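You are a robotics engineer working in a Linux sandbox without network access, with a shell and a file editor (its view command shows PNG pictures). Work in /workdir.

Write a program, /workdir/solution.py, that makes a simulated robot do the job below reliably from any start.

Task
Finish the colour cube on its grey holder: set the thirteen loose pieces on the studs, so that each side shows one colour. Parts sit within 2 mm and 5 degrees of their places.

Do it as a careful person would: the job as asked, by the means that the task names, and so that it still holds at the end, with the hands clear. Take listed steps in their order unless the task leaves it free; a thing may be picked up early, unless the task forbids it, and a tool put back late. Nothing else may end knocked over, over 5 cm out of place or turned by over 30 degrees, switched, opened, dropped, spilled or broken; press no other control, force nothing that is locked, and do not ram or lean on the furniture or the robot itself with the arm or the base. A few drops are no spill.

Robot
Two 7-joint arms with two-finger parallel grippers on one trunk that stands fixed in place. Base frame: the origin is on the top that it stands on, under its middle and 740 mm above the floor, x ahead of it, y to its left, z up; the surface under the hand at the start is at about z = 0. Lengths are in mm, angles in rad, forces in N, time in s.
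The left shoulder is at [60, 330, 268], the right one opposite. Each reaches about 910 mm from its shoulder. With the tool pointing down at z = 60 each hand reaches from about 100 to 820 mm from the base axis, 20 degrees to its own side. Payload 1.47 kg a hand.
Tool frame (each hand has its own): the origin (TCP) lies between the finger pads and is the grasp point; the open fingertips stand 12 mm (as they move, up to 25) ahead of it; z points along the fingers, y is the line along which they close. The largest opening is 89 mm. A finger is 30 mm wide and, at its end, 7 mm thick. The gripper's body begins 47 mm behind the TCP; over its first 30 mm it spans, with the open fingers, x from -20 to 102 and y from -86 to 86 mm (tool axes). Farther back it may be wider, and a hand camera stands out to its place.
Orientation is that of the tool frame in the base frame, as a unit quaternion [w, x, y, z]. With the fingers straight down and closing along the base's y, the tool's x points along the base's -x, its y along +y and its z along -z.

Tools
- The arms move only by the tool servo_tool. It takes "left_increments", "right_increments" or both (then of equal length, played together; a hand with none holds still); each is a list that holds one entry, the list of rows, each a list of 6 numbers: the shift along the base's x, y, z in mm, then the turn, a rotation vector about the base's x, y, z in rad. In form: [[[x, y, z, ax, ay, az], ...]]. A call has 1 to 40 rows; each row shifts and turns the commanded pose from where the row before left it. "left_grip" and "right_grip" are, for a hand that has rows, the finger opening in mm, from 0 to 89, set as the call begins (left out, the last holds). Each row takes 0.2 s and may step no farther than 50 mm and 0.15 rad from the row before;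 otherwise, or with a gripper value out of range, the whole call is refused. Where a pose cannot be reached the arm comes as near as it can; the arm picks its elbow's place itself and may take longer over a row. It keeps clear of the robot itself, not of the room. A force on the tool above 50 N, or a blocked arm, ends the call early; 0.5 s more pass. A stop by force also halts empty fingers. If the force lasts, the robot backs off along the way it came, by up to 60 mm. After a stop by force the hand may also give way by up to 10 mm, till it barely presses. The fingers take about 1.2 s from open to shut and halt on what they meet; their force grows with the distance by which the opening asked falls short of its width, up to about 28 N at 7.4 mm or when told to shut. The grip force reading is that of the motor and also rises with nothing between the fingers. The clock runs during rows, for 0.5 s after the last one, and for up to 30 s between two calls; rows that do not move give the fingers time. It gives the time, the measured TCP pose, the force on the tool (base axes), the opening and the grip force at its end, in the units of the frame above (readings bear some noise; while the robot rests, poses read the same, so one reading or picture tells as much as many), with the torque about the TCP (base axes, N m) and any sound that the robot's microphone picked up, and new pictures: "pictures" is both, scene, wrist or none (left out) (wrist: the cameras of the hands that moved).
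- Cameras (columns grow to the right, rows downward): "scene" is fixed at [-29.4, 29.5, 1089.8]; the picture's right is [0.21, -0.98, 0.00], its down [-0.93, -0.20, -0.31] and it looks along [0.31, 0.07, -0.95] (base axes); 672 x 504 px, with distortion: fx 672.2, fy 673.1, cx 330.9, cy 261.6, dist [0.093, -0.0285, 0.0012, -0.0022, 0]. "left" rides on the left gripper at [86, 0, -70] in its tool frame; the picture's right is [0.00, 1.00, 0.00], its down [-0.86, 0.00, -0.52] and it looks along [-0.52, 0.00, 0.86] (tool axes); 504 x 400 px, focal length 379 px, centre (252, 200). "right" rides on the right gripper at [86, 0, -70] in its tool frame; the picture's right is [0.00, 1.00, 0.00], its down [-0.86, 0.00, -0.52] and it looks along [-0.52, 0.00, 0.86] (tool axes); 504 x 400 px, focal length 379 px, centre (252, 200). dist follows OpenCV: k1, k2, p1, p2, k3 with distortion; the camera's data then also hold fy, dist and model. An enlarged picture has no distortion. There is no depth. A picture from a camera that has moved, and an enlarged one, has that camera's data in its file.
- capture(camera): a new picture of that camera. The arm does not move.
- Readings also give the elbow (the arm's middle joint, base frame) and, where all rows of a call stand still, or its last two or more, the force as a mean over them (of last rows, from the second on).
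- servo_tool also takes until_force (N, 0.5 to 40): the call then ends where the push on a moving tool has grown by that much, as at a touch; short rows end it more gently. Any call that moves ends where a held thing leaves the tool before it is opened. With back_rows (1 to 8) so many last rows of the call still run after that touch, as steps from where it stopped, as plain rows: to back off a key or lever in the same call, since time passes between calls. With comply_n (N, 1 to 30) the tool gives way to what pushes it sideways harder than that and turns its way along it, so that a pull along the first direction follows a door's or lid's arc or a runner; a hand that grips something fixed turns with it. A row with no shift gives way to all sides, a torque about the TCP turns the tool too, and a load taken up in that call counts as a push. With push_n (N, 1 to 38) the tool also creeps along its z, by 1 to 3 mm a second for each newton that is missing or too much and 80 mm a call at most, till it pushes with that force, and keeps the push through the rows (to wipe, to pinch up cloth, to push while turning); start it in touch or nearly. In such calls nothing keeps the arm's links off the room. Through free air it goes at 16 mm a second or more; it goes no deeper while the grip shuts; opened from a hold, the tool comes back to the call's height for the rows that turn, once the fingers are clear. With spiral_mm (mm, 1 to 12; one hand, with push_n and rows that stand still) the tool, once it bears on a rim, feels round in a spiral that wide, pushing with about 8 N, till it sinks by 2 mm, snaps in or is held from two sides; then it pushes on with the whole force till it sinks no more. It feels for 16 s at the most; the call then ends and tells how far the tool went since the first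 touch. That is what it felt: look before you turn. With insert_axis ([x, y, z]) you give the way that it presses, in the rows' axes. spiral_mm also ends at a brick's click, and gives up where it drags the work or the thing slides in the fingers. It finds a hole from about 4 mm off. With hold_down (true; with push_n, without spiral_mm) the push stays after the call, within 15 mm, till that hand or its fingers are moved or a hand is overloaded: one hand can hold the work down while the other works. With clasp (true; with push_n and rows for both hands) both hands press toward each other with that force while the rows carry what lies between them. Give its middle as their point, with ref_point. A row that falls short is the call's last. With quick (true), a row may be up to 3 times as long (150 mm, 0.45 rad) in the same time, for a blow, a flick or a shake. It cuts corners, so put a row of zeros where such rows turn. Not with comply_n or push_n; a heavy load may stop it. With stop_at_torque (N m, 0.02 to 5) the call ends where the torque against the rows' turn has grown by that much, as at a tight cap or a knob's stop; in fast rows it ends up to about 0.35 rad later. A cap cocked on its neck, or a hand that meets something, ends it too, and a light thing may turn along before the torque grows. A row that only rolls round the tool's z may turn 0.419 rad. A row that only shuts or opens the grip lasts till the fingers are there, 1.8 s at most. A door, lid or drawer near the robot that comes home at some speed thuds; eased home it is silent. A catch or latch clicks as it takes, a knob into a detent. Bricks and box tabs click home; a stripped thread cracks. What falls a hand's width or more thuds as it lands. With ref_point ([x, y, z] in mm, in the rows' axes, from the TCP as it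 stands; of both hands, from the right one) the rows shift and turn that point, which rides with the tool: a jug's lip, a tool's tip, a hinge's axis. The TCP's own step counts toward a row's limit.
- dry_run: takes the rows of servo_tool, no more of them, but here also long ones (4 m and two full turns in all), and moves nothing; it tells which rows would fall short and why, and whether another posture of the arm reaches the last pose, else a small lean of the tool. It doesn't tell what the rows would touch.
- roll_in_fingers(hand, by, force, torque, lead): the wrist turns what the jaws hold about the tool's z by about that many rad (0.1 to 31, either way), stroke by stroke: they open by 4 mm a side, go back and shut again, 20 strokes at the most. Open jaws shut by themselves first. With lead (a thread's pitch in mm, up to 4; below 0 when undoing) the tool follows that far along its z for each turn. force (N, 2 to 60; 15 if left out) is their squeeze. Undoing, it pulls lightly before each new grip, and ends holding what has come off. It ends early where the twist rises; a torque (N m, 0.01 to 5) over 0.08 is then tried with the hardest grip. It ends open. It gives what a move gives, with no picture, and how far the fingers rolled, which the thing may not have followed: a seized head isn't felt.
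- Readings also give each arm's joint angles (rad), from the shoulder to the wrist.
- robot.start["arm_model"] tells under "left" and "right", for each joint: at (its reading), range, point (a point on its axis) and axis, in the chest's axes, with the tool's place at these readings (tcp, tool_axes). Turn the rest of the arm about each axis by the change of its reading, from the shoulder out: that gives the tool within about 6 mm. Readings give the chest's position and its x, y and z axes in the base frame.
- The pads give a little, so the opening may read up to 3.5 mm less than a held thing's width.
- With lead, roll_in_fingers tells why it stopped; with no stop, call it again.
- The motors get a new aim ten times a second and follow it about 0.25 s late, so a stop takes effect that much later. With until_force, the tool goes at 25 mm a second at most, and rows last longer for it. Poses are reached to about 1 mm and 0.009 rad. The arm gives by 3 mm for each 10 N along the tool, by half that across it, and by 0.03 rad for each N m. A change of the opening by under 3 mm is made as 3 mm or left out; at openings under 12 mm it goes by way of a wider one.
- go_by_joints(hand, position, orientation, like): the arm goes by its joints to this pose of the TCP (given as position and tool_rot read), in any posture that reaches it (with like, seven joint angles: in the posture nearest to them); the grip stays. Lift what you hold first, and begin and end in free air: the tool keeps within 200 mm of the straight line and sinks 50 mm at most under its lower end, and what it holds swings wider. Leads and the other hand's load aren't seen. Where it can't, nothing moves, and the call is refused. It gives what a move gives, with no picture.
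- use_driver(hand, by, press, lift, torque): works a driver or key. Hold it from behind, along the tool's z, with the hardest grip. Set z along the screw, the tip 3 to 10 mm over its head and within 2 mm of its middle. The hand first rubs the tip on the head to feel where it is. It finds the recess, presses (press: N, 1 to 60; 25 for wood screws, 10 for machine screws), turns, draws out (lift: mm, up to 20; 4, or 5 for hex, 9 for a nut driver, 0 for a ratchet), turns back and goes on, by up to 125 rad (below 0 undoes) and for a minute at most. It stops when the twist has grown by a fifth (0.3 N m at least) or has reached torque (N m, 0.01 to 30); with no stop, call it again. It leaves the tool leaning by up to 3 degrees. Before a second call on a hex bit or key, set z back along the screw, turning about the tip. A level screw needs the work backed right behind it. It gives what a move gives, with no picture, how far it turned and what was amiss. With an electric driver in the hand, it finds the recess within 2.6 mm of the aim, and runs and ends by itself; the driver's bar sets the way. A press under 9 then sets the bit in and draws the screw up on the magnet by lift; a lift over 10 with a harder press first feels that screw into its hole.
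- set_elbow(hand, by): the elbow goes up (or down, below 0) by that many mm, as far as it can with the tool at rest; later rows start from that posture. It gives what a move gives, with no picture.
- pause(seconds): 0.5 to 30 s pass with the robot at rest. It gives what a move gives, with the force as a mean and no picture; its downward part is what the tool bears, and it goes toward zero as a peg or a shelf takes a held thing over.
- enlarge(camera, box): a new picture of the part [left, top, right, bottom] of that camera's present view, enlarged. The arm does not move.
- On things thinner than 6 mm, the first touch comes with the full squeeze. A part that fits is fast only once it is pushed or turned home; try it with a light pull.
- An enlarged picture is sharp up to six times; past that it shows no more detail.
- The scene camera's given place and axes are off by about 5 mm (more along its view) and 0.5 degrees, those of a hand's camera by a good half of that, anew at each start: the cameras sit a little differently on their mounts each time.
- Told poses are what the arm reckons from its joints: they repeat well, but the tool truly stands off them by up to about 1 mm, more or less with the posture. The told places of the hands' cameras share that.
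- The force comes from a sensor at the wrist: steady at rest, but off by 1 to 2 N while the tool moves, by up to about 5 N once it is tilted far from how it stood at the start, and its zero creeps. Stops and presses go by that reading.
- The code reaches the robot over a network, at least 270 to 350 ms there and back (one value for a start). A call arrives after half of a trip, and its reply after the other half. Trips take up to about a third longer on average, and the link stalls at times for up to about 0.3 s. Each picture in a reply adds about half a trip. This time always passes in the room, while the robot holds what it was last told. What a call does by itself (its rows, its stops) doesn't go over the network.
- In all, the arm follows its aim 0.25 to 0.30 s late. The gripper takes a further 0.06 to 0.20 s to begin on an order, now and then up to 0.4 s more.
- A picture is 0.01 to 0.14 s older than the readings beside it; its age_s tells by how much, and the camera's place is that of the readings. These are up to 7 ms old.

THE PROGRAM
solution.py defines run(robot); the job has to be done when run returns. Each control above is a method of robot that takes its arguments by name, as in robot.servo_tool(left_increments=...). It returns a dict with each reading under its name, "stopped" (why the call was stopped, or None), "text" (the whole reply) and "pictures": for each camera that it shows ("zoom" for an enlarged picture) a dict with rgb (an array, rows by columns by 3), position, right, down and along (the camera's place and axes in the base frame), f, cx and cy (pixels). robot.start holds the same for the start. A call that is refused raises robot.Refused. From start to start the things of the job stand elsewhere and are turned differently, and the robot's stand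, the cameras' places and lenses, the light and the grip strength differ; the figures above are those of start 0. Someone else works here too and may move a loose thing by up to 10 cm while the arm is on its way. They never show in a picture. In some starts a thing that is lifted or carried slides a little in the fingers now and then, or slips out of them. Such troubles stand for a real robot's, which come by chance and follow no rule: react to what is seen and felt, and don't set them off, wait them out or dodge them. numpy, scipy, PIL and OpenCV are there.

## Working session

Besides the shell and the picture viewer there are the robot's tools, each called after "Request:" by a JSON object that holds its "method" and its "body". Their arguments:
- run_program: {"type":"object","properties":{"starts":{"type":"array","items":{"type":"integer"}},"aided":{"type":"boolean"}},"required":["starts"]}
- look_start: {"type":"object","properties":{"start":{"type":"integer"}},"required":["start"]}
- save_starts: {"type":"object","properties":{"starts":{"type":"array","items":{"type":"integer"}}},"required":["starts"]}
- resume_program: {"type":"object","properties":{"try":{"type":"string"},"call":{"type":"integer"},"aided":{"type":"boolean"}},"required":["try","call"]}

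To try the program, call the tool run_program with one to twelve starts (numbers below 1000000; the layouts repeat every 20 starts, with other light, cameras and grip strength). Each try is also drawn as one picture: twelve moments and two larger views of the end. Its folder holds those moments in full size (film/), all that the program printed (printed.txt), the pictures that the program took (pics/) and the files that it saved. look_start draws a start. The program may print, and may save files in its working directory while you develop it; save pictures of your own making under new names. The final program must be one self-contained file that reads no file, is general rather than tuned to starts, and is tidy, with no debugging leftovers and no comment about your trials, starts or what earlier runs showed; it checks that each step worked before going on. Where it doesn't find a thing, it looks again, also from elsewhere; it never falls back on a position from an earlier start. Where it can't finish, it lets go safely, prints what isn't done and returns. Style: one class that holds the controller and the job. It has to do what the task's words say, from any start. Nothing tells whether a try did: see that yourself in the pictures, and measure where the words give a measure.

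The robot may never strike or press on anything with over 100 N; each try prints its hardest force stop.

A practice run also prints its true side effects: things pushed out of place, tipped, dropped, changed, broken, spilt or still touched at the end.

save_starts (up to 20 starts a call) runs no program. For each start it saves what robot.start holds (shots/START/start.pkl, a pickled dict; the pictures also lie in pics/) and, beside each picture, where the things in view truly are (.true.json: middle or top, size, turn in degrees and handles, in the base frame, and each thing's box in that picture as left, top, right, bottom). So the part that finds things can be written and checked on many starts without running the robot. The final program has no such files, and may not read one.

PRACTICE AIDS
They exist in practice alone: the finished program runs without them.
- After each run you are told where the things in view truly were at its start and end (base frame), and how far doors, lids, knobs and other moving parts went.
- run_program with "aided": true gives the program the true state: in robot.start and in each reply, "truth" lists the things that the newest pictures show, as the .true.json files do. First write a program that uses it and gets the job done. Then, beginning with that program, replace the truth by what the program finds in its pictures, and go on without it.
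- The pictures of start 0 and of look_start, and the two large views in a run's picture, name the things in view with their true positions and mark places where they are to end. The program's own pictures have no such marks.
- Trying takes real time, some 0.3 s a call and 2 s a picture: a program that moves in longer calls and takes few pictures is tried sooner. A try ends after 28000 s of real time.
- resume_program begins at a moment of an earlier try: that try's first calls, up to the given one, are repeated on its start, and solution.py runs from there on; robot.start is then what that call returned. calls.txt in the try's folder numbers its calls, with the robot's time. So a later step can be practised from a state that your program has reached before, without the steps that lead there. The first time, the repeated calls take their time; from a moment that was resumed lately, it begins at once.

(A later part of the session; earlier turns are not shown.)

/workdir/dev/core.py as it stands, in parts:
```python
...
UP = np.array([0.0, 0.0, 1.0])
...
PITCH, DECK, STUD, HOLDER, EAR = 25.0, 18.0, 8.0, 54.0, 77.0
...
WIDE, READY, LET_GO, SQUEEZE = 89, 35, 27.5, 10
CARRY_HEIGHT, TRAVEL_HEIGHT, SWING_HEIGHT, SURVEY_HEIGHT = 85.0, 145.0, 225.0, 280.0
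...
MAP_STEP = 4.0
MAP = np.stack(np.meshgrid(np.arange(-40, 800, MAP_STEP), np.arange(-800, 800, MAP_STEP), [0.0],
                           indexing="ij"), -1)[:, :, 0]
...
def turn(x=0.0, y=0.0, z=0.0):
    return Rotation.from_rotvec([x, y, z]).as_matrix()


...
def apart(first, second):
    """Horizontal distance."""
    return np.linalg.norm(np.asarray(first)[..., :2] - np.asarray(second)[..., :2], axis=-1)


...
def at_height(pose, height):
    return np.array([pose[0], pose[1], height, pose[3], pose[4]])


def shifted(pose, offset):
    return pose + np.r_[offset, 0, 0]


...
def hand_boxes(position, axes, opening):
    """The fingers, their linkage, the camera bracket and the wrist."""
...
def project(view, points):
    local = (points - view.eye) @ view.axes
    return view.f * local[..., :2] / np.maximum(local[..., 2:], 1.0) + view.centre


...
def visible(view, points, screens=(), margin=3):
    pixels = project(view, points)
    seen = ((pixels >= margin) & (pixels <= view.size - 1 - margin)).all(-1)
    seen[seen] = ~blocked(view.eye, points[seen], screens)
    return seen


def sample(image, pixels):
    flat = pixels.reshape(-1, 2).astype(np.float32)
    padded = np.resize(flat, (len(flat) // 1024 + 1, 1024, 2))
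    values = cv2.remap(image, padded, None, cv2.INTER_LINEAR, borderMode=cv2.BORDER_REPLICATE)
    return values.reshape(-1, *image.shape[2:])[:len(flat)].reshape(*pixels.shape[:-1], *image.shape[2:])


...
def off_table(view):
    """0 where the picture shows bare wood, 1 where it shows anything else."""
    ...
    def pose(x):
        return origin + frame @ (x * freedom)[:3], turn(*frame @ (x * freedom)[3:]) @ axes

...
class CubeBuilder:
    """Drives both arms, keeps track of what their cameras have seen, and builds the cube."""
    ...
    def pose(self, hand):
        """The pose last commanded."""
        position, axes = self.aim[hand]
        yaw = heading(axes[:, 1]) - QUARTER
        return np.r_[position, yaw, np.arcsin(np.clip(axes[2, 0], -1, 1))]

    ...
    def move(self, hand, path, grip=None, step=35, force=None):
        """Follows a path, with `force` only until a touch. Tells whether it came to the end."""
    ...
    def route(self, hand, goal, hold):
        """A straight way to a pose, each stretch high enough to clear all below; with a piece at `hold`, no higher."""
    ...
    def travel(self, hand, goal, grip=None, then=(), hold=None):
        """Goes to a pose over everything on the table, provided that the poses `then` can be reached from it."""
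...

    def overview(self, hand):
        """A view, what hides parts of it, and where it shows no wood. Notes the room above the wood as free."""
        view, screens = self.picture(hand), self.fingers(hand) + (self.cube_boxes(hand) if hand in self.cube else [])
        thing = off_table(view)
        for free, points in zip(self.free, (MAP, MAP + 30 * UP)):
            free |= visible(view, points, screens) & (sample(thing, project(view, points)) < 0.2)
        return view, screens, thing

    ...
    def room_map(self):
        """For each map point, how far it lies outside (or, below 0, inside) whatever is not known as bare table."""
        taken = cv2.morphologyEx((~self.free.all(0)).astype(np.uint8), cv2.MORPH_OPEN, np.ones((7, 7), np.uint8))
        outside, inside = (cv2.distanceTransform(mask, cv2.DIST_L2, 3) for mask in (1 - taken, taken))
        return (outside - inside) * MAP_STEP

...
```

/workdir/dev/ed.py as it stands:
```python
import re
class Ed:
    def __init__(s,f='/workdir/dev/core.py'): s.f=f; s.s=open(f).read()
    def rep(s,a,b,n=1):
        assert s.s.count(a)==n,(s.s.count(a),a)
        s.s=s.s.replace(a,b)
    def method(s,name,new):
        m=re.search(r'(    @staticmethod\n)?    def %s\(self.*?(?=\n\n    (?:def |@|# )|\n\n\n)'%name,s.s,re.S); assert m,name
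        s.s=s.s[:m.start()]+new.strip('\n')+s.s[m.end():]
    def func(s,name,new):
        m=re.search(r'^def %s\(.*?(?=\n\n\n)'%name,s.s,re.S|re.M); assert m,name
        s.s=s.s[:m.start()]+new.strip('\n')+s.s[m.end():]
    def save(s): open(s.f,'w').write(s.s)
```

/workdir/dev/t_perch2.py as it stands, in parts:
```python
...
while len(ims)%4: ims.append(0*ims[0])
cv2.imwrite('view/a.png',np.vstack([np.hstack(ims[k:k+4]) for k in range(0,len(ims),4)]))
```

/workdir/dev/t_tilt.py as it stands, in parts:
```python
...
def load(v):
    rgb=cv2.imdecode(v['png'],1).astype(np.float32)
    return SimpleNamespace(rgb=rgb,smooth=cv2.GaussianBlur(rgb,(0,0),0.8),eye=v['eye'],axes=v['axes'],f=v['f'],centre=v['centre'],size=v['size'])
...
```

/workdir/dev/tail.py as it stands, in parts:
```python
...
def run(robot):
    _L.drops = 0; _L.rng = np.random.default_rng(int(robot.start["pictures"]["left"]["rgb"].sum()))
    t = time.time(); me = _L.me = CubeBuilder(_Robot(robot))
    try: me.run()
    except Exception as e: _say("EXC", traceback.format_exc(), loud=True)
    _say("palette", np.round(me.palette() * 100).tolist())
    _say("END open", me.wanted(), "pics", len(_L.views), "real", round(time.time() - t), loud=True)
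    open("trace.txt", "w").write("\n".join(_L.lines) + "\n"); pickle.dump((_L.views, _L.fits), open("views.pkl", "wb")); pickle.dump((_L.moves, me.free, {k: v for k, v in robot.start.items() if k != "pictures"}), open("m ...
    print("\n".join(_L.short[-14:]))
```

```bash
cd /workdir && awk -F'[][ ]' '$2>=722 && $2<=765' runs/028_start362/trace.txt | grep -vE "wall|fit " | cut -c1-250; python3 - <<'EOF'
import pickle,numpy as np
M,_,_=pickle.load(open('/workdir/runs/028_start362/moves.pkl','rb'))
for m in M:
    if 735<=m['n']<=748: print(m['n'],m['hand'],np.round(m['after'],2),m['pos'])
EOF
```

```text
[722 1337] check (1, -1, 2) False stud [ -1.   -0.9 -21.4] yaw -89.0 tilt 0
[723 1339]    move/lose/handle left [343.8, -11.8, 145.2] o 88.7 F [-0.2, -0.2, 0.4]  
[723 1339] lose [343.8 -11.8 145.2] None
[724 1340]    move/swing/survey left [343.4, -12.5, 225.5] o 88.7 F [-0.2, -0.4, -0.3]  
[725 1342]    swing/survey/advance left [449.9, -39.3, 280.2] o 88.7 F [-0.3, 0.0, 0.2]  
[727 1342]   examine [463.1   2.9  12.5] [463.4   2.7  12.8] ,,,,., 1.0 corn [-1.4 -1.7 -0.8] yaw 117.0 tilt 90
[727 1342] observed 3 known 1 of 3 chance 1.72
[728 1347]    swing/survey/advance left [290.3, 120.3, 279.2] o 88.7 F [-0.1, -0.6, 0.2]  
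[730 1347]   examine [463.4   2.7  12.8] [462.8   3.   12.3] ,.,.,,.., 1.0 corn [-0.8 -2.  -0.3] yaw 117.0 tilt 90
[731 1347]   examine [502.6 -71.5  12.5] NONE q 0.5 corn [-40.6  72.5  -0.5] yaw 117.0 tilt 90
[731 1347] observed 3 known 1 of 3 chance 1.62
[732 1355]    swing/park/use left [360.0, 330.0, 359.4] o 88.7 F [-0.2, -0.3, 0.2]  
[733 1357]    swing/survey/advance right [529.4, -199.0, 279.9] o 88.7 F [-0.5, -1.0, 0.4]  
[735 1357]   examine [462.8   3.   12.3] [461.4   1.2  12.5] B,.,.,U,..., 0.96 corn [ 0.6 -0.2 -0.5] yaw 117.0 tilt 90
[735 1357] observed 3 known 3 of 3 chance 1.56
[737 1370]    move/travel/pick right [458.4, 2.7, 96.7] o 35.1 F [-0.4, -0.6, 0.0] stopped in row 30 (right hand): the arm was blocked; the commanded pose is now the measure ['the right wrist leant on something, up to 14 N']
[737 1370] LEAN ['move', 'travel', 'pick'] ['the right wrist leant on something, up to 14 N']
[737 1370] STOP ['move', 'travel', 'pick'] [458.4, 2.7, 96.7] stopped in row 30 (right hand): the arm was blocked; the commanded pos
[737 1370] pick ((1, -1, 2), 'right', 2, (0, 0)) [457.4   1.1  34.5] None [-4.  0. 22.] 0
[739 1377]    move/travel/pick right [434.1, 1.9, 128.1] o 35.1 F [-0.5, -0.9, 0.0] stopped in row 30 (right hand): the force on the tool passed its limit at 50 N (the readin 
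[739 1377] STOP ['move', 'travel', 'pick'] [434.1, 1.9, 128.1] stopped in row 30 (right hand): the force on the tool passed its limit
[739 1377] pick ((1, -1, 2), 'right', 0, (0.35, 0.35)) [451.5   1.   39.8] None [ 0.  0. 29.] 0
[740 1378]    move/swing/park right [433.9, 1.9, 225.6] o 35.1 F [-0.6, -0.9, 0.2]  
[741 1380]    swing/park/use right [359.8, -330.5, 360.3] o 35.1 F [-0.7, -0.8, 0.3]  
[743 1388]    move/travel/pick left [458.7, -0.4, 120.9] o 34.8 F [-0.4, -0.1, -0.1] stopped in row 32 (left hand): the force on the tool passed its limit at 50 N (the reading 
[743 1388] STOP ['move', 'travel', 'pick'] [458.7, -0.4, 120.9] stopped in row 32 (left hand): the force on the tool passed its limit 
[743 1388] pick ((1, -1, 2), 'left', 2, (0, 0)) [457.4   1.1  34.5] None [-4.  0. 22.] 0
[744 1390]    move/swing/park left [458.3, -0.1, 224.1] o 34.8 F [-0.7, -0.2, -0.3]  
[745 1394]    swing/park/use left [359.7, 330.3, 359.9] o 34.8 F [-0.3, -0.6, 0.5]  
[747 1399]    move/travel/pick right [421.1, 0.1, 66.4] o 35.1 F [-0.5, -0.5, 0.5]  
[748 1399]   examine [461.4   1.2  12.5] NONE q 0.0 stud [-147.4   13.8   46.5] yaw -89.0 tilt 0
[748 1399] pick ((1, -1, 2), 'right', 0, (0.7, 0.7)) [450.3   1.   31.9] False [-4.  0. 22.] 0
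[749 1402]    move/swing/survey right [421.3, -0.8, 225.0] o 35.1 F [0.3, -0.9, -0.1]  
[750 1404]    swing/survey/advance right [449.8, -119.9, 280.7] o 35.5 F [-0.6, -0.4, 0.7]  
[751 1406]    grip/survey/advance right [449.4, -119.5, 280.1] o 88.7 F [-0.3, -0.5, 0.2]  
[753 1406]   examine [596.5   5.   12.5] NONE q 0.33 corn [-249.5  105.    -0.5] yaw 78.0 tilt 90
[754 1406]   examine [470.5 184.3  12.5] NONE q 0.5 corn [-123.5  -74.3   -0.5] yaw 78.0 tilt 90
[755 1406]   examine [476.1 216.5  12.5] NONE q 0.43 corn [-129.1 -106.5   -0.5] yaw 78.0 tilt 90
[756 1406]   examine [474.8 209.9  12.5] NONE q 0.39 corn [-127.8  -99.9   -0.5] yaw 78.0 tilt 90
[756 1406] observed 2 known 1 of 3 chance 1.9
[757 1419]    swing/survey/advance right [449.3, -119.3, 279.9] o 88.7 F [-0.2, -0.8, 0.1]  
[759 1419]   examine [346.1 110.3  12.5] [345.9 110.   12.4] ,,U,B,., 1.0 corn [ 1.1  0.  -0.4] yaw 78.0 tilt 90
[760 1419]   examine [443.9  35.6  12.5] NONE q 0.28 corn [-96.9  74.4  -0.5] yaw 78.0 tilt 90
[760 1419] observed 3 known 3 of 3 chance 1.79
[762 1433]    move/travel/pick right [346.0, 114.5, 78.8] o 35.1 F [-0.5, -0.9, -0.2]  
[763 1433]   examine [345.9 110.   12.4] [346.1 110.4  12.4] .,,U,B,.., 1.0 corn [ 0.9 -0.4 -0.4] yaw 78.0 tilt 90
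[764 1435]    move/pick/handle right [347.3, 114.7, 57.0] o 35.1 F [-0.1, -0.4, -0.2]  
[765 1437]    move/pick/handle right [347.1, 115.0, 33.8] o 35.1 F [-0.4, -0.8, 0.2]  
737 right [ 0.28  0.37  0.44  2.   -0.21  0.82 -2.32] [458.4, 2.7, 96.7]
739 right [ 0.55  0.11  0.23  2.3  -0.53  0.53  1.2 ] [434.1, 1.9, 128.1]
740 right [ 0.55 -0.06  0.26  2.19 -0.33  0.78  1.  ] [433.9, 1.9, 225.6]
741 right [ 0.   -0.6  -0.    2.2  -0.    1.53 -0.  ] [359.8, -330.5, 360.3]
743 left [ 0.51  0.29  0.19  2.   -0.08  0.86 -2.38] [458.7, -0.4, 120.9]
744 left [ 0.49  0.17  0.22  1.85 -0.04  1.13 -2.41] [458.3, -0.1, 224.1]
745 left [-0.01 -0.6   0.    2.2   0.    1.54  0.  ] [359.7, 330.3, 359.9]
747 right [-1.05 -0.65  1.92  2.52 -0.41 -0.04  1.46] [421.1, 0.1, 66.4]
```

View /workdir/runs/028_start362/film.png

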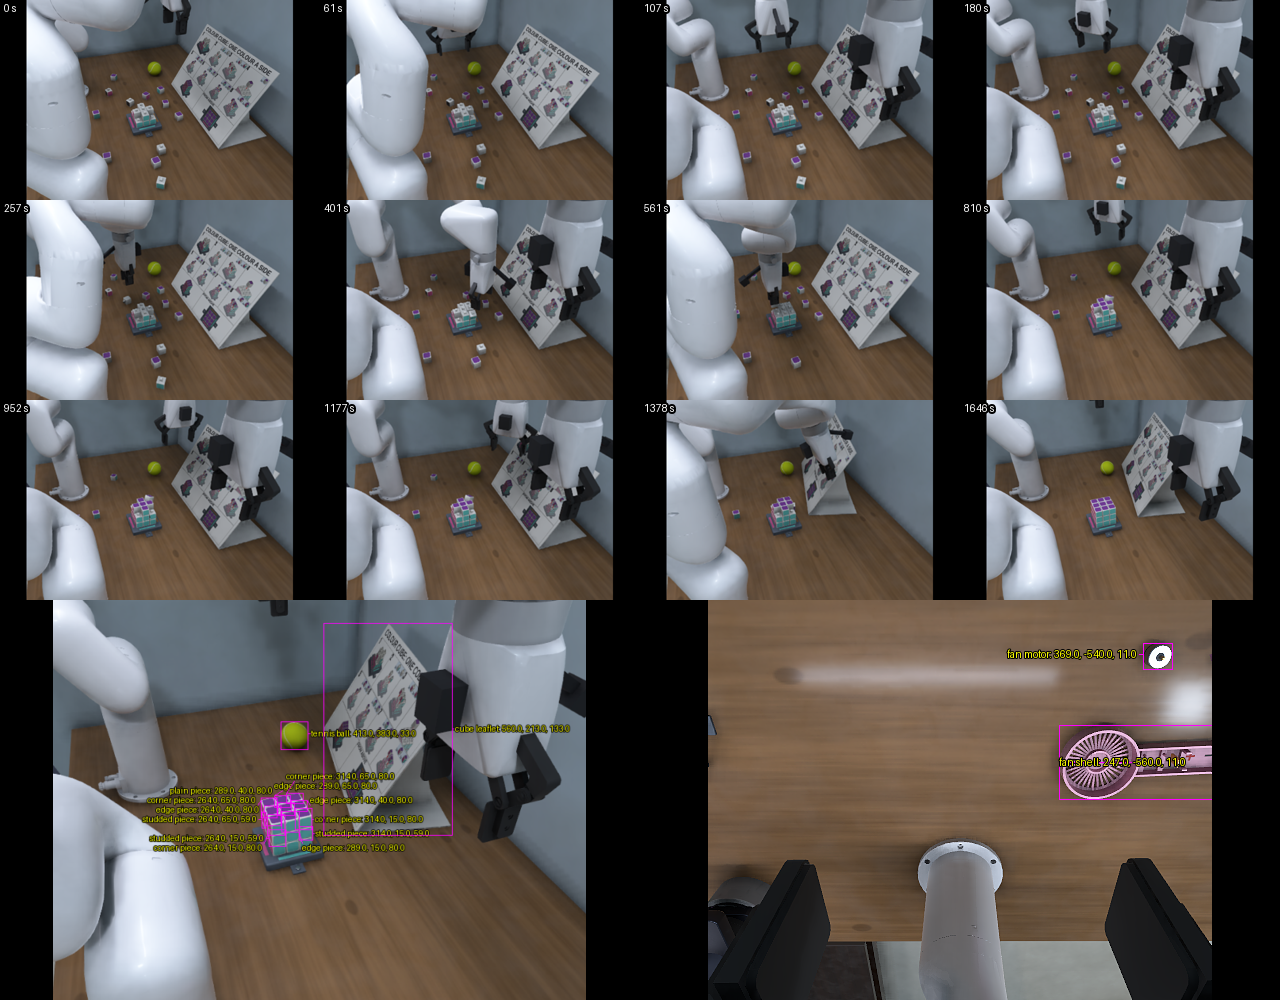

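```bash
cd /workdir && cat > dev/t_leaf.py <<'EOF'
import pickle,numpy as np,sys,cv2,json,glob
sys.path.insert(0,'dev')
from core import *
np.set_printoptions(precision=1,suppress=True,linewidth=200)
d='runs/028_start362/'
M,free,start=pickle.load(open(d+'moves.pkl','rb')); V,F=pickle.load(open(d+'views.pkl','rb'))
v=[v for v in V if v['n']<=735][-1]
print([t for t in v['truth'] if 'leaf' in t['name']], [t for vv in V if vv['n']<736 for t in vv['truth'] or [] if 'leaf' in t['name']][-1])
pos,ax=v['tool']; pos=pos.copy()
m=[m for m in M if m['n']==737][0]
for i,r in enumerate(m['k']['right_increments'][0]):
    pos=pos+r[:3]; ax=turn(*r[3:])@ax
    print(i+1,pos,'cam',pos+ax@[104,0,-47])
# free map up to then
fr=np.zeros_like(free)
for v in V:
    if v['who'][0]=='overview' and v['n']<736:
        view=SimpleNamespace(**{k:v[k] for k in('eye','axes','f','centre','size')}); view.rgb=cv2.imdecode(v['png'],1).astype(np.float32); view.smooth=cv2.GaussianBlur(view.rgb,(0,0),.8)
        th=off_table(view); sc=hand_boxes(*v['tool'],v['opening'])[:6]
        for f,p in zip(fr,(MAP,MAP+30*UP)): f|=visible(view,p,sc)&(sample(th,project(view,p))<.2)
im=np.dstack([fr[0],fr[1],fr.all(0)]).astype(np.uint8)*255
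im=cv2.resize(im[::-1,::-1],None,fx=3,fy=3,interpolation=cv2.INTER_NEAREST)
def px(x,y): return int((796-y)/4*3),int((796-x)/4*3)
for x in range(0,800,100): cv2.putText(im,str(x),px(x,790),0,.4,(0,200,255))
for y in range(-700,800,100): cv2.putText(im,str(y),px(-30,y),0,.4,(0,200,255))
cv2.imwrite('view/a.png',im)
EOF
python3 dev/t_leaf.py
```

```text
[{'name': 'cube leaflet', 'centre': [583.0, 40.0, 133.0], 'size': [420.0, 193.0, 265.0], 'yaw': -90.0, 'tilt': 0, 'foot_top_z': [0.0, 265.0]}] {'name': 'cube leaflet', 'centre': [583.0, 40.0, 133.0], 'size': [420.0, 193.0, 265.0], 'yaw': -90.0, 'tilt': 0, 'foot_top_z': [0.0, 265.0]}
1 [ 529.4 -199.   246.1] cam [ 633.5 -198.9  292.9]
2 [ 529.4 -199.   212.4] cam [ 633.5 -198.9  259.2]
3 [ 529.4 -199.   178.6] cam [ 633.5 -198.9  225.4]
4 [ 529.4 -199.   144.9] cam [ 633.5 -198.9  191.7]
5 [ 526.4 -190.6  144.9] cam [ 629.6 -176.9  191.7]
6 [ 523.4 -182.3  144.9] cam [ 623.9 -155.1  191.7]
7 [ 520.4 -173.9  144.9] cam [ 616.5 -133.8  191.7]
8 [ 517.5 -165.5  144.9] cam [ 607.4 -113.2  191.7]
9 [ 514.5 -157.2  144.9] cam [596.8 -93.5 191.7]
10 [ 511.5 -148.8  144.9] cam [584.7 -74.8 191.7]
11 [ 508.5 -140.4  144.9] cam [571.4 -57.5 191.7]
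12 [ 505.5 -132.1  144.9] cam [557.  -41.6 191.7]
13 [ 502.5 -123.7  144.9] cam [541.7 -27.3 191.7]
14 [ 499.5 -115.3  144.9] cam [525.8 -14.6 191.7]
15 [ 496.6 -106.9  144.9] cam [509.3  -3.6 191.7]
16 [493.6 -98.6 144.9] cam [492.7   5.5 191.7]
17 [490.6 -90.2 144.9] cam [476.1  12.9 191.7]
18 [487.6 -81.8 144.9] cam [459.7  18.4 191.7]
19 [484.6 -73.5 144.9] cam [443.8  22.3 191.7]
20 [481.6 -65.1 144.9] cam [428.6  24.5 191.7]
21 [478.6 -56.7 144.9] cam [414.3  25.1 191.7]
22 [475.7 -48.4 144.9] cam [401.2  24.3 191.7]
23 [472.7 -40.  144.9] cam [389.3  22.3 191.7]
24 [469.7 -31.6 144.9] cam [378.9  19.2 191.7]
25 [466.7 -23.3 144.9] cam [370.   15.2 191.7]
26 [463.7 -14.9 144.9] cam [362.8  10.6 191.7]
27 [460.7  -6.5 144.9] cam [357.3   5.5 191.7]
28 [457.7   1.8 144.9] cam [353.7   0.2 191.7]
29 [457.7   1.8 112.2] cam [353.7   0.2 158.9]
30 [457.7   1.8  79.4] cam [353.7   0.2 126.2]
```

View /workdir/view/a.png

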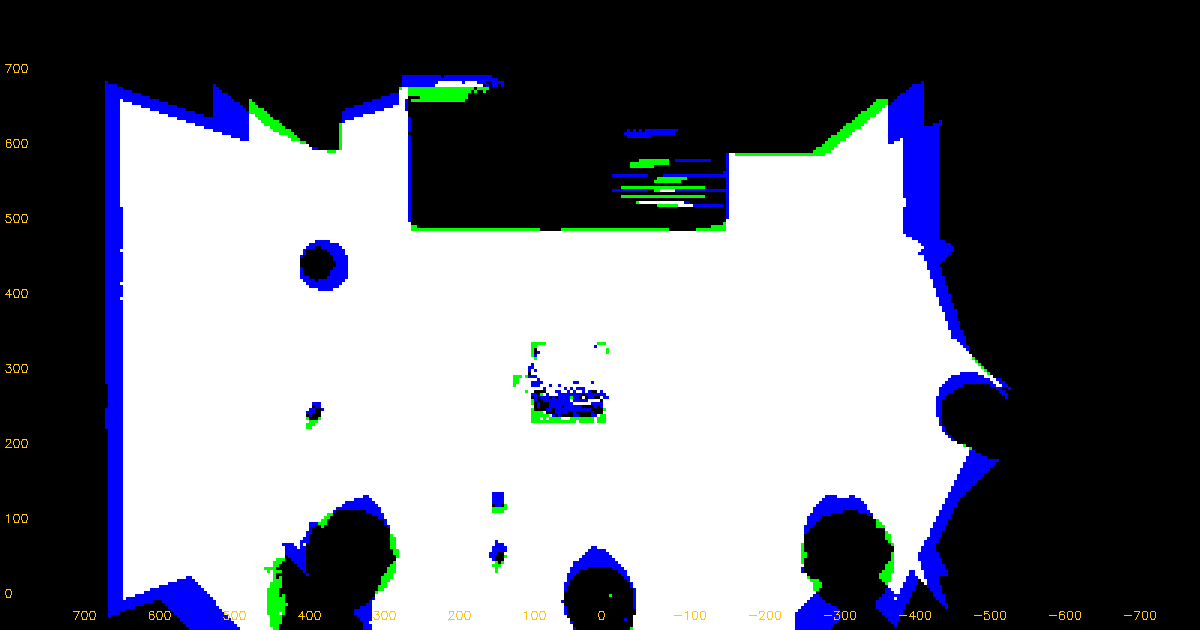

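```bash
cd /workdir && cp dev/core.py dev/core_v9.py && python3 - <<'EOF'
import sys
sys.path.insert(0,'dev')
from ed import Ed
e=Ed()
e.rep('''def islands(view, screens''','''def opened(mask, width):
    """A part of the map without its bits that are narrower than `width`."""
    return cv2.morphologyEx(np.uint8(mask), cv2.MORPH_OPEN, np.ones((int(width / MAP_STEP),) * 2, np.uint8))


def islands(view, screens''')
e.method('room_map','''    def room_map(self):
        """For each map point, how far it lies outside (or, below 0, inside) whatever is not known as bare table.

        Something large beyond the cube may have sheer sides, as the leaflet has; its depth counts from its front.
        """
        taken = opened(1 - opened(self.free.all(0), 20), 28)
        outside, inside = (cv2.distanceTransform(mask, cv2.DIST_L2, 3) for mask in (1 - taken, taken))
        beyond = MAP[..., 0] > self.cube[self.active][0][0] + SURROUND
        depth = np.cumsum(beyond * maximum_filter1d(opened(taken, 100), 7, axis=1), 0, np.float32)
        return (outside - np.maximum(inside, depth)) * MAP_STEP
''')
e.rep("PITCH, DECK, STUD, HOLDER, EAR = 25.0, 18.0, 8.0, 54.0, 77.0","PITCH, DECK, STUD, HOLDER, EAR, SURROUND = 25.0, 18.0, 8.0, 54.0, 77.0, 120.0")
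e.rep("apart(MAP, origin) < 120","apart(MAP, origin) < SURROUND")
e.rep('''        if not self.travel(hand, shifted(pose, back), READY, then=[pose]):
            return None
''','''        if not self.travel(hand, shifted(pose, back), READY, then=[pose]):
            if not self.state["stopped"]:
                return None
            self.free &= (apart(MAP, pose) > 150) | (apart(MAP, self.cube[hand][0]) < SURROUND)
            self.move(hand, [at_height(self.pose(hand), SWING_HEIGHT)])
            return False
''')
e.rep('''        """Takes a piece. Gives None where the arm can't get there, else whether the piece is in the hand."""
''','''        """Takes a piece. Gives None where the arm can't get there, else whether the piece is in the hand.

        If the arm meets something on its way, the table round the piece has to be seen anew.
        """
''')
e.save()
EOF
cat >> dev/t_leaf.py <<'EOF'
import core_v9
ims=[]
for mod in (core_v9, sys.modules['core']):
    me=mod.CubeBuilder.__new__(mod.CubeBuilder); me.robot=SimpleNamespace(start=start); me.free=fr.copy(); me.active='right'
    v=[v for v in V if v['n']<=735][-1]; me.cube={'right':v['cube']}; me.built=v['built']; me.pieces=[]; me.aim={'right':v['tool']}
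    me.free|=apart(MAP,v['cube'][0])<120; me.free|=apart(MAP,[461,1])<30
    goal=np.array([457.7,1.8,79.4,0,0])
    print([int(p[2]) for p in me.route('right',goal,None)])
    room=me.room_map(); ims.append(cv2.applyColorMap(np.uint8(np.clip(128+room,0,255)),cv2.COLORMAP_JET)[::-1,::-1]); ims[-1][(np.abs(room)<=4)[::-1,::-1]]=0
cv2.imwrite('view/a.png',cv2.resize(np.vstack(ims),None,fx=2,fy=2,interpolation=cv2.INTER_NEAREST))
EOF
python3 dev/t_leaf.py | tail -2; awk 'length>120' dev/core.py
```

```text
[145, 155, 155, 155, 145, 145, 145, 145, 145, 145, 145, 145, 145, 79]
[225, 225, 225, 225, 225, 225, 205, 185, 185, 165, 145, 145, 145, 79]
```

View /workdir/view/a.png

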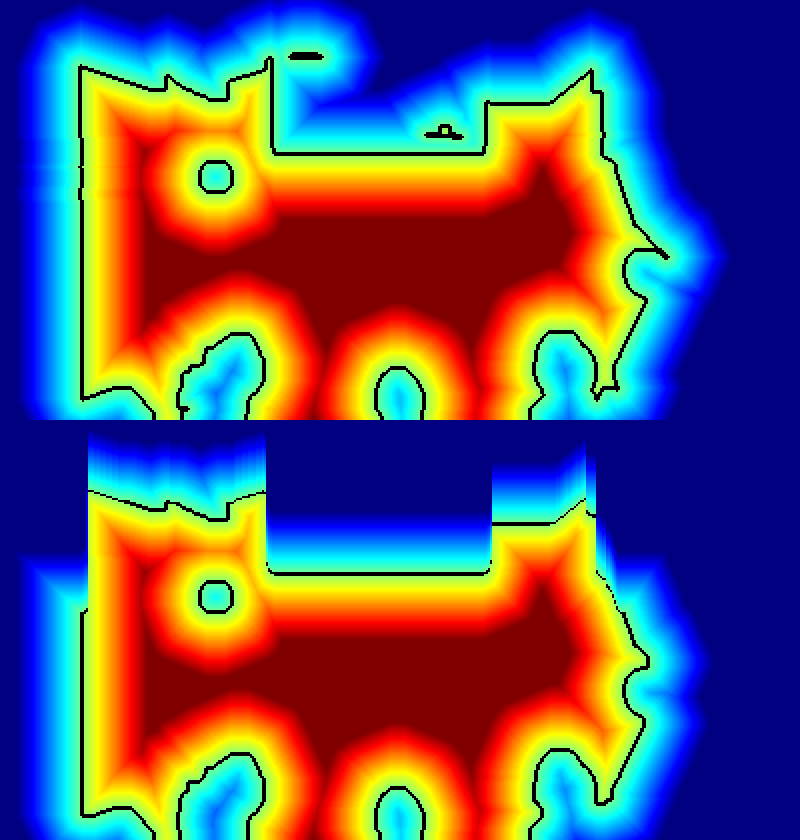

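```bash
cd /workdir && awk -F'[][ ]' '$2>=640 && $2<=690' runs/028_start363/trace.txt | grep -vE "wall|fit " | cut -c1-200; grep -hE "^\[[0-9 ]+\] pick.*(0\.3)$" runs/0[12]*/trace.txt | awk '{print ($0 ~ / True /) ? "T" : ($0 ~ / False /) ? "F" : "N"}' | sort | uniq -c; grep -E "^\[[0-9 ]+\] pick.*(0\.3)$" runs/0[12]*/trace.txt | grep -v None.\\[ | cut -c6-150 | tail -40
```

```text
[640 1196]    move/check/handle right [313.5, -35.9, 145.6] o 88.8 F [0.5, -0.3, -0.5]  
[642 1202]    move/travel/check right [274.5, -43.4, 144.7] o 88.8 F [0.8, -0.6, -0.6]  
[643 1202] check (-1, -1, 2) True corn [-0.2  0.2 -0.5] yaw -90.0 tilt 0
[645 1214]    move/travel/pick right [412.6, -25.4, 78.8] o 34.9 F [1.0, -0.3, -0.8]  
[646 1214]   examine [409.6 -26.   12. ] [412.  -26.1  12.4] ...,..,K,PP,UUUUU, 0.63 corn [ 1.   0.1 -0.4] yaw 22.0 tilt 0
[647 1217]    move/pick/handle right [415.1, -25.1, 56.8] o 34.9 F [0.9, -0.4, -0.4]  
[648 1219]    move/pick/handle right [414.6, -26.1, 34.1] o 34.9 F [0.6, -0.4, -0.2]  
[649 1221]    grip/pick/handle right [414.6, -26.1, 34.4] o 31.5 F [0.9, -0.2, 0.4]  
[650 1223]    grip/pick/handle right [414.6, -26.1, 34.4] o 34.4 F [0.7, -0.7, -0.3]  
[651 1224]    move/pick/handle right [414.3, -25.3, 79.7] o 34.4 F [0.8, -0.8, -0.6]  
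[652 1224]   examine [412.  -26.1  12.4] [412.1 -25.9  12.6] ....,..,K,PP,UUUUUU, 1.0 corn [ 0.9 -0.1 -0.6] yaw 22.0 tilt 0
[652 1224] pick ((-1, 1, 2), 'right', 3, (0, 0)) [413.6 -25.7  34. ] False [-4.  0. 22.] -0.3
[653 1230]    move/swing/park right [414.1, -25.8, 225.6] o 34.4 F [0.8, -0.8, -0.3]  
[654 1232]    swing/park/use right [359.8, -330.6, 360.6] o 34.4 F [1.3, -0.6, 0.1]  
[656 1238]    move/travel/pick left [417.5, -25.4, 79.9] o 35.3 F [-0.6, 0.2, 0.0]  
[657 1238]   examine [412.1 -25.9  12.6] [413.2 -25.7  12.5] .....,..,K,PP,UUUUUUU, 0.76 corn [-0.2 -0.3 -0.5] yaw 22.0 tilt 0
[658 1241]    move/pick/handle left [418.0, -25.1, 57.6] o 35.3 F [0.0, 0.5, -0.1]  
[659 1243]    move/pick/handle left [418.3, -24.1, 34.4] o 35.3 F [-0.4, 0.6, 0.2]  
[660 1245]    grip/pick/handle left [418.2, -24.4, 34.9] o 30.0 F [-0.3, 0.4, 0.6]  
[661 1247]    grip/pick/handle left [418.2, -24.4, 34.8] o 34.9 F [-0.1, 0.5, 0.0]  
[662 1248]    move/pick/handle left [418.3, -24.8, 80.6] o 34.9 F [-0.3, 0.2, 0.0]  
[663 1248]   examine [413.2 -25.7  12.5] [412.9 -24.2  12.6] ......,..,K,PP,UUUUUUUU, 0.84 corn [ 0.1 -0.8 -0.6] yaw 20.0 tilt 0
[663 1248] pick ((-1, 1, 2), 'left', 3, (0, 0)) [416.1 -25.6  34.6] False [-4.  0. 22.] -0.3
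[665 1260]    move/travel/pick left [436.9, -15.1, 82.5] o 34.9 F [-0.6, 0.0, 0.0]  
[666 1260]   examine [412.9 -24.2  12.6] [412.1 -26.1  12.4] ......,..,K,PP,UUUUUUUUU, 0.87 corn [ 0.9  1.1 -0.4] yaw 20.0 tilt 0
[667 1262]    move/pick/handle left [428.8, -19.5, 61.3] o 34.9 F [-1.0, 0.2, -0.1]  
[668 1263]    move/pick/handle left [422.2, -22.5, 40.5] o 34.9 F [-0.6, 0.8, 0.4]  
[669 1266]    grip/pick/handle left [422.3, -22.1, 40.3] o 24.4 F [-0.6, 0.5, 0.4]  
[669 1266] pick ((-1, 1, 2), 'left', 1, (0.35, 0.35)) [422.2 -20.7  39.8] True [ 0.  0. 29.] 0
[670 1268]    move/swing/travel left [421.4, -22.0, 225.8] o 24.4 F [-0.7, 0.1, -0.4]  
[670 1268]    overhang 17.92 ['swing', 'travel', 'set_down', 'handle']
[671 1271]    swing/travel/set_down left [324.0, 153.6, 225.1] o 24.4 F [-0.4, 0.2, 0.1]  
[671 1271]    overhang 90.06 ['reachable', 'travel', 'set_down', 'handle']
[671 1271]    overhang 18.71 ['swing', 'travel', 'set_down', 'handle']
[672 1274]    swing/travel/set_down left [322.9, 147.0, 225.6] o 24.4 F [-0.3, 0.3, 0.0]  
[672 1274]    overhang 75.01 ['reachable', 'travel', 'set_down', 'handle']
[672 1274]    overhang 135.34 ['reachable', 'travel', 'set_down', 'handle']
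[673 1277]    swing/travel/set_down left [329.8, 157.7, 225.2] o 24.4 F [-0.4, 0.5, 0.1]  
[673 1277]    overhang 105.7 ['reachable', 'travel', 'set_down', 'handle']
[673 1277]    overhang 104.33 ['reachable', 'travel', 'set_down', 'handle']
[674 1282]    swing/travel/set_down left [325.5, 141.4, 225.3] o 24.4 F [-0.2, 0.5, 0.4]  
[676 1284]    move/travel/set_down left [325.1, 141.2, 60.3] o 24.4 F [-0.4, 0.7, 0.0]  
[677 1289]    move/set_down/handle left [325.7, 140.6, 40.5] o 24.4 F [-0.3, 0.3, 1.0] stopped in row 17 (left hand): the force on the tool changed by as much as was asked; the  
[678 1290]    grip/set_down/handle left [325.7, 140.6, 40.4] o 34.4 F [-0.4, 0.4, 0.4]  
[679 1292]    move/set_down/handle left [314.5, 129.9, 83.3] o 34.4 F [-0.2, 0.0, -0.3]  
[680 1292]   examine [332.6 147.8  12.5] [331.3 147.9  12.6] ......,..,K,PP,UUUUUUUUUU, 0.87 corn [ 0.7 -0.9 -0.6] yaw -134.0 tilt 0
[680 1292] set_down [314.5 129.9  83.3] True
[680 1292]    overhang 6.29 ['reachable', 'travel', 'pick', 'handle']
[681 1295]    move/swing/travel left [314.3, 129.8, 224.8] o 34.4 F [-0.1, 0.1, 0.3]  
[682 1299]    swing/travel/pick left [332.0, 148.1, 225.2] o 34.4 F [-0.2, 0.3, 0.5]  
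[684 1301]    move/travel/pick left [331.8, 148.4, 87.4] o 34.4 F [-0.3, 0.3, 0.6]  
[685 1301]   examine [331.3 147.9  12.6] [332.2 147.   12.2] ......,...,K,PP,UUUUUUUUUUU, 1.0 corn [-0.2 -0.  -0.2] yaw -134.0 tilt 0
[686 1303]    move/pick/handle left [332.0, 147.2, 65.4] o 34.4 F [-0.3, 0.4, 0.7]  
[687 1304]    move/pick/handle left [332.0, 147.1, 41.8] o 34.4 F [-0.3, 0.4, 0.4]  
[688 1306]    grip/pick/handle left [332.1, 147.1, 42.1] o 24.4 F [-0.3, 0.5, 0.9]  
[688 1306] pick ((-1, 1, 2), 'left', 0, None) [331.3 147.9  42.6] True [ 0.  0. 30.] 0
[690 1310]    move/travel/place left [311.6, 16.0, 149.1] o 24.4 F [-0.2, 0.1, 0.5]  
     40 F
     17 N
     34 T
021_start202/trace.txt:[458 975] pick (None, 'left', 0, (0.35, 0.35)) [434.1  17.2  35. ] False [-4.  0. 22.] -0.3
021_start202/trace.txt:[511 1103] pick (None, 'right', 0, (0.35, 0.35)) [433.2  17.5  34.3] False [-4.  0. 22.] -0.3
021_start202/trace.txt:[514 1118] pick (None, 'right', 2, (-0.35, -0.35)) [429.4  21.8  39.8] False [ 0.  0. 29.] -0.3
021_start202/trace.txt:[528 1175] pick (None, 'left', 2, (0, 0)) [443.9  15.2  40.9] False [ 7.  0. 28.] 0.3
021_start202/trace.txt:[531 1184] pick (None, 'left', 2, (0.35, 0.35)) [447.9  15.1  40. ] False [ 0.  0. 29.] 0.3
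021_start202/trace.txt:[534 1197] pick (None, 'left', 0, (0.35, 0.35)) [435.   18.6  35. ] False [-4.  0. 22.] -0.3
021_start202/trace.txt:[644 1435] pick (None, 'right', 0, (0.35, 0.35)) [434.1  18.2  35. ] False [-4.  0. 22.] -0.3
021_start202/trace.txt:[647 1444] pick (None, 'right', 0, (0.7, 0.7)) [427.3  23.4  38.5] False [-7.  0. 28.] -0.3
021_start202/trace.txt:[654 1471] pick (None, 'right', 2, (-0.35, -0.35)) [429.3  22.1  39.5] False [ 0.  0. 29.] -0.3
021_start202/trace.txt:[680 1553] pick (None, 'left', 2, (0, 0)) [444.2  14.8  40.8] False [ 7.  0. 28.] 0.3
021_start202/trace.txt:[683 1563] pick (None, 'left', 2, (0.35, 0.35)) [453.4  14.6  36.6] False [ 7.  0. 28.] 0.3
021_start202/trace.txt:[686 1576] pick (None, 'left', 0, (0.35, 0.35)) [433.6  18.8  34.7] False [-4.  0. 22.] -0.3
021_start202/trace.txt:[692 1595] pick (None, 'right', 0, (0.7, 0.7)) [426.9  23.2  38.5] False [-7.  0. 28.] -0.3
021_start202/trace.txt:[700 1624] pick (None, 'right', 0, (0.35, 0.35)) [433.7  17.7  34.5] False [-4.  0. 22.] -0.3
021_start202/trace.txt:[703 1639] pick (None, 'right', 2, (-0.35, -0.35)) [429.5  22.1  40. ] False [ 0.  0. 29.] -0.3
021_start202/trace.txt:[765 1788] pick (None, 'left', 2, (0, 0)) [444.   14.5  40.8] True [ 7.  0. 28.] 0.3
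021_start203/trace.txt:[537 1002] pick ((-1, 1, 2), 'right', 3, (0, 0)) [412.9 -24.2  34.1] False [-4.  0. 22.] -0.3
021_start203/trace.txt:[555 1044] pick ((-1, 1, 2), 'left', 3, (0, 0)) [414.2 -25.2  34.1] False [-4.  0. 22.] -0.3
021_start211/trace.txt:[226 414] pick ((1, -1, 1), 'right', 4, (0.35, 0.35)) [ 421.4 -154.8   39.7] False [ 0.  0. 29.] 0.3
021_start211/trace.txt:[233 430] pick ((1, -1, 1), 'right', 5, (-0.35, -0.35)) [ 421.  -154.4   32.3] False [-4.  0. 22.] 0.3
021_start211/trace.txt:[240 440] pick ((1, -1, 1), 'right', 5, (-0.55, -0.55)) [ 421.8 -157.2   39.7] False [ 7.  0. 28.] 0.3
021_start211/trace.txt:[304 560] pick ((1, -1, 1), 'left', 4, (0.35, 0.35)) [ 421.  -155.    39.2] False [ 0.  0. 29.] 0.3
021_start211/trace.txt:[311 575] pick ((1, -1, 1), 'left', 5, (-0.35, -0.35)) [ 420.9 -153.5   32.4] False [-4.  0. 22.] 0.3
021_start211/trace.txt:[318 587] pick ((1, -1, 1), 'left', 5, (-0.55, -0.55)) [ 421.4 -155.9   39.2] False [ 7.  0. 28.] 0.3
021_start211/trace.txt:[326 608] pick ((1, -1, 1), 'right', 4, (0.35, 0.35)) [ 421.6 -155.9   39.3] True [ 0.  0. 29.] 0.3
022_start211/trace.txt:[419 786] pick ((0, 0, 2), 'right', 4, (0, 1.08)) [198.4  84.7  34.4] True [-4.  0. 22.] -0.3
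022_start301/trace.txt:[564 1080] pick (None, 'left', 3, (0, 0)) [348.8  75.4  34.5] True [-4.  0. 22.] -0.3
022_start303/trace.txt:[434 819] pick ((-1, 1, 2), 'right', 3, (0, 0)) [414.8 -25.7  34. ] True [-4.  0. 22.] -0.3
022_start305/trace.txt:[131 223] pick ((1, 1, 1), 'left', 4, (0, 1.08)) [415.7 183.6  34.6] True [-4.  0. 22.] 0.3
022_start305/trace.txt:[343 612] pick ((1, 0, 2), 'left', 0, (0, 0)) [508.1 156.7  40.2] True [ 7.  0. 28.] -0.3
022_start310/trace.txt:[255 452] pick (None, 'left', 4, (-0.35, 0.87)) [238.9  59.8  31.9] True [-4.  0. 22.] -0.3
022_start318/trace.txt:[135 239] pick ((1, -1, 1), 'right', 0, (0, 0)) [ 496.  -281.9   34.2] True [-4.  0. 22.] -0.3
027_start342/trace.txt:[348 624] pick (None, 'left', 0, (0, 0)) [258.   29.8 106.7] False [-4.  0. 22.] 0.3
027_start343/trace.txt:[302 559] pick ((-1, 0, 2), 'right', 4, (-0.35, 0.87)) [ 287.1 -100.4   31.6] True [-4.  0. 22.] -0.3
027_start343/trace.txt:[445 824] pick ((-1, 1, 2), 'right', 3, (0, 0)) [416.7 -24.6  34.2] True [-4.  0. 22.] -0.3
028_start362/trace.txt:[555 998] pick (None, 'left', 0, (0.7, 0.7)) [335.7  84.6 106.6] False [ 0.  0. 29.] 0.3
028_start362/trace.txt:[604 1102] pick (None, 'left', 2, (-0.55, -0.55)) [336.6  86.3 103.4] False [-7.  0. 28.] 0.3
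028_start362/trace.txt:[661 1229] pick (None, 'left', 2, (-0.35, -0.35)) [333.8  82.8 108. ] True [-7.  0. 28.] 0.3
028_start363/trace.txt:[652 1224] pick ((-1, 1, 2), 'right', 3, (0, 0)) [413.6 -25.7  34. ] False [-4.  0. 22.] -0.3
028_start363/trace.txt:[663 1248] pick ((-1, 1, 2), 'left', 3, (0, 0)) [416.1 -25.6  34.6] False [-4.  0. 22.] -0.3
```

```bash
cd /workdir; ls; ls dev; ls runs | tail -30; cat dev/mk.sh; wc -l dev/core.py
```

```text
dev
pics
runs
shots
solution.py
start0
view
base.py
cal.pkl
col.pkl
core.py
core_v1.py
core_v2.py
core_v3a.py
core_v4.py
core_v5.py
core_v6.py
core_v7.py
core_v8.py
core_v9.py
e6.py
e7.py
e8.py
e9.py
ed.py
elbow.pkl
fits.py
geo.pkl
geo.py
geo2.py
lay.py
mk.sh
multi.py
sheet.py
show.py
slides.py
t_col.py
t_cube.py
t_elbow.py
t_geo3.py
t_hand.py
t_j6.py
t_leaf.py
t_park.py
t_perch.py
t_perch2.py
t_piece.py
t_sing.py
t_sing2.py
t_start.py
t_tilt.py
t_upper.py
t_ways.py
tail.py
vis.py
022_start315
022_start317
022_start318
023_start320
023_start321
023_start324
023_start326
023_start328
023_start329
023_start331
023_start332
023_start333
023_start334
023_start336
023_start339
024_start336
025_start336
026_start336
027_start340
027_start342
027_start343
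027_start345
027_start347
027_start354
028_start360
028_start362
028_start363
028_start365
028_start367
028_start374
#!/bin/sh
cd /workdir
if [ "$1" = final ]; then cp dev/core.py solution.py; else cat dev/core.py dev/tail.py > solution.py; fi
if [ "$1" = inject ]; then sed -i 's/^_INJECT = 0/_INJECT = 1/' solution.py; fi
if [ "$1" = askew ]; then sed -i 's/^_INJECT = 0/_INJECT = 2/' solution.py; fi
python3 -c "import ast,sys; ast.parse(open('solution.py').read())" && wc -l solution.py
1426 dev/core.py
```

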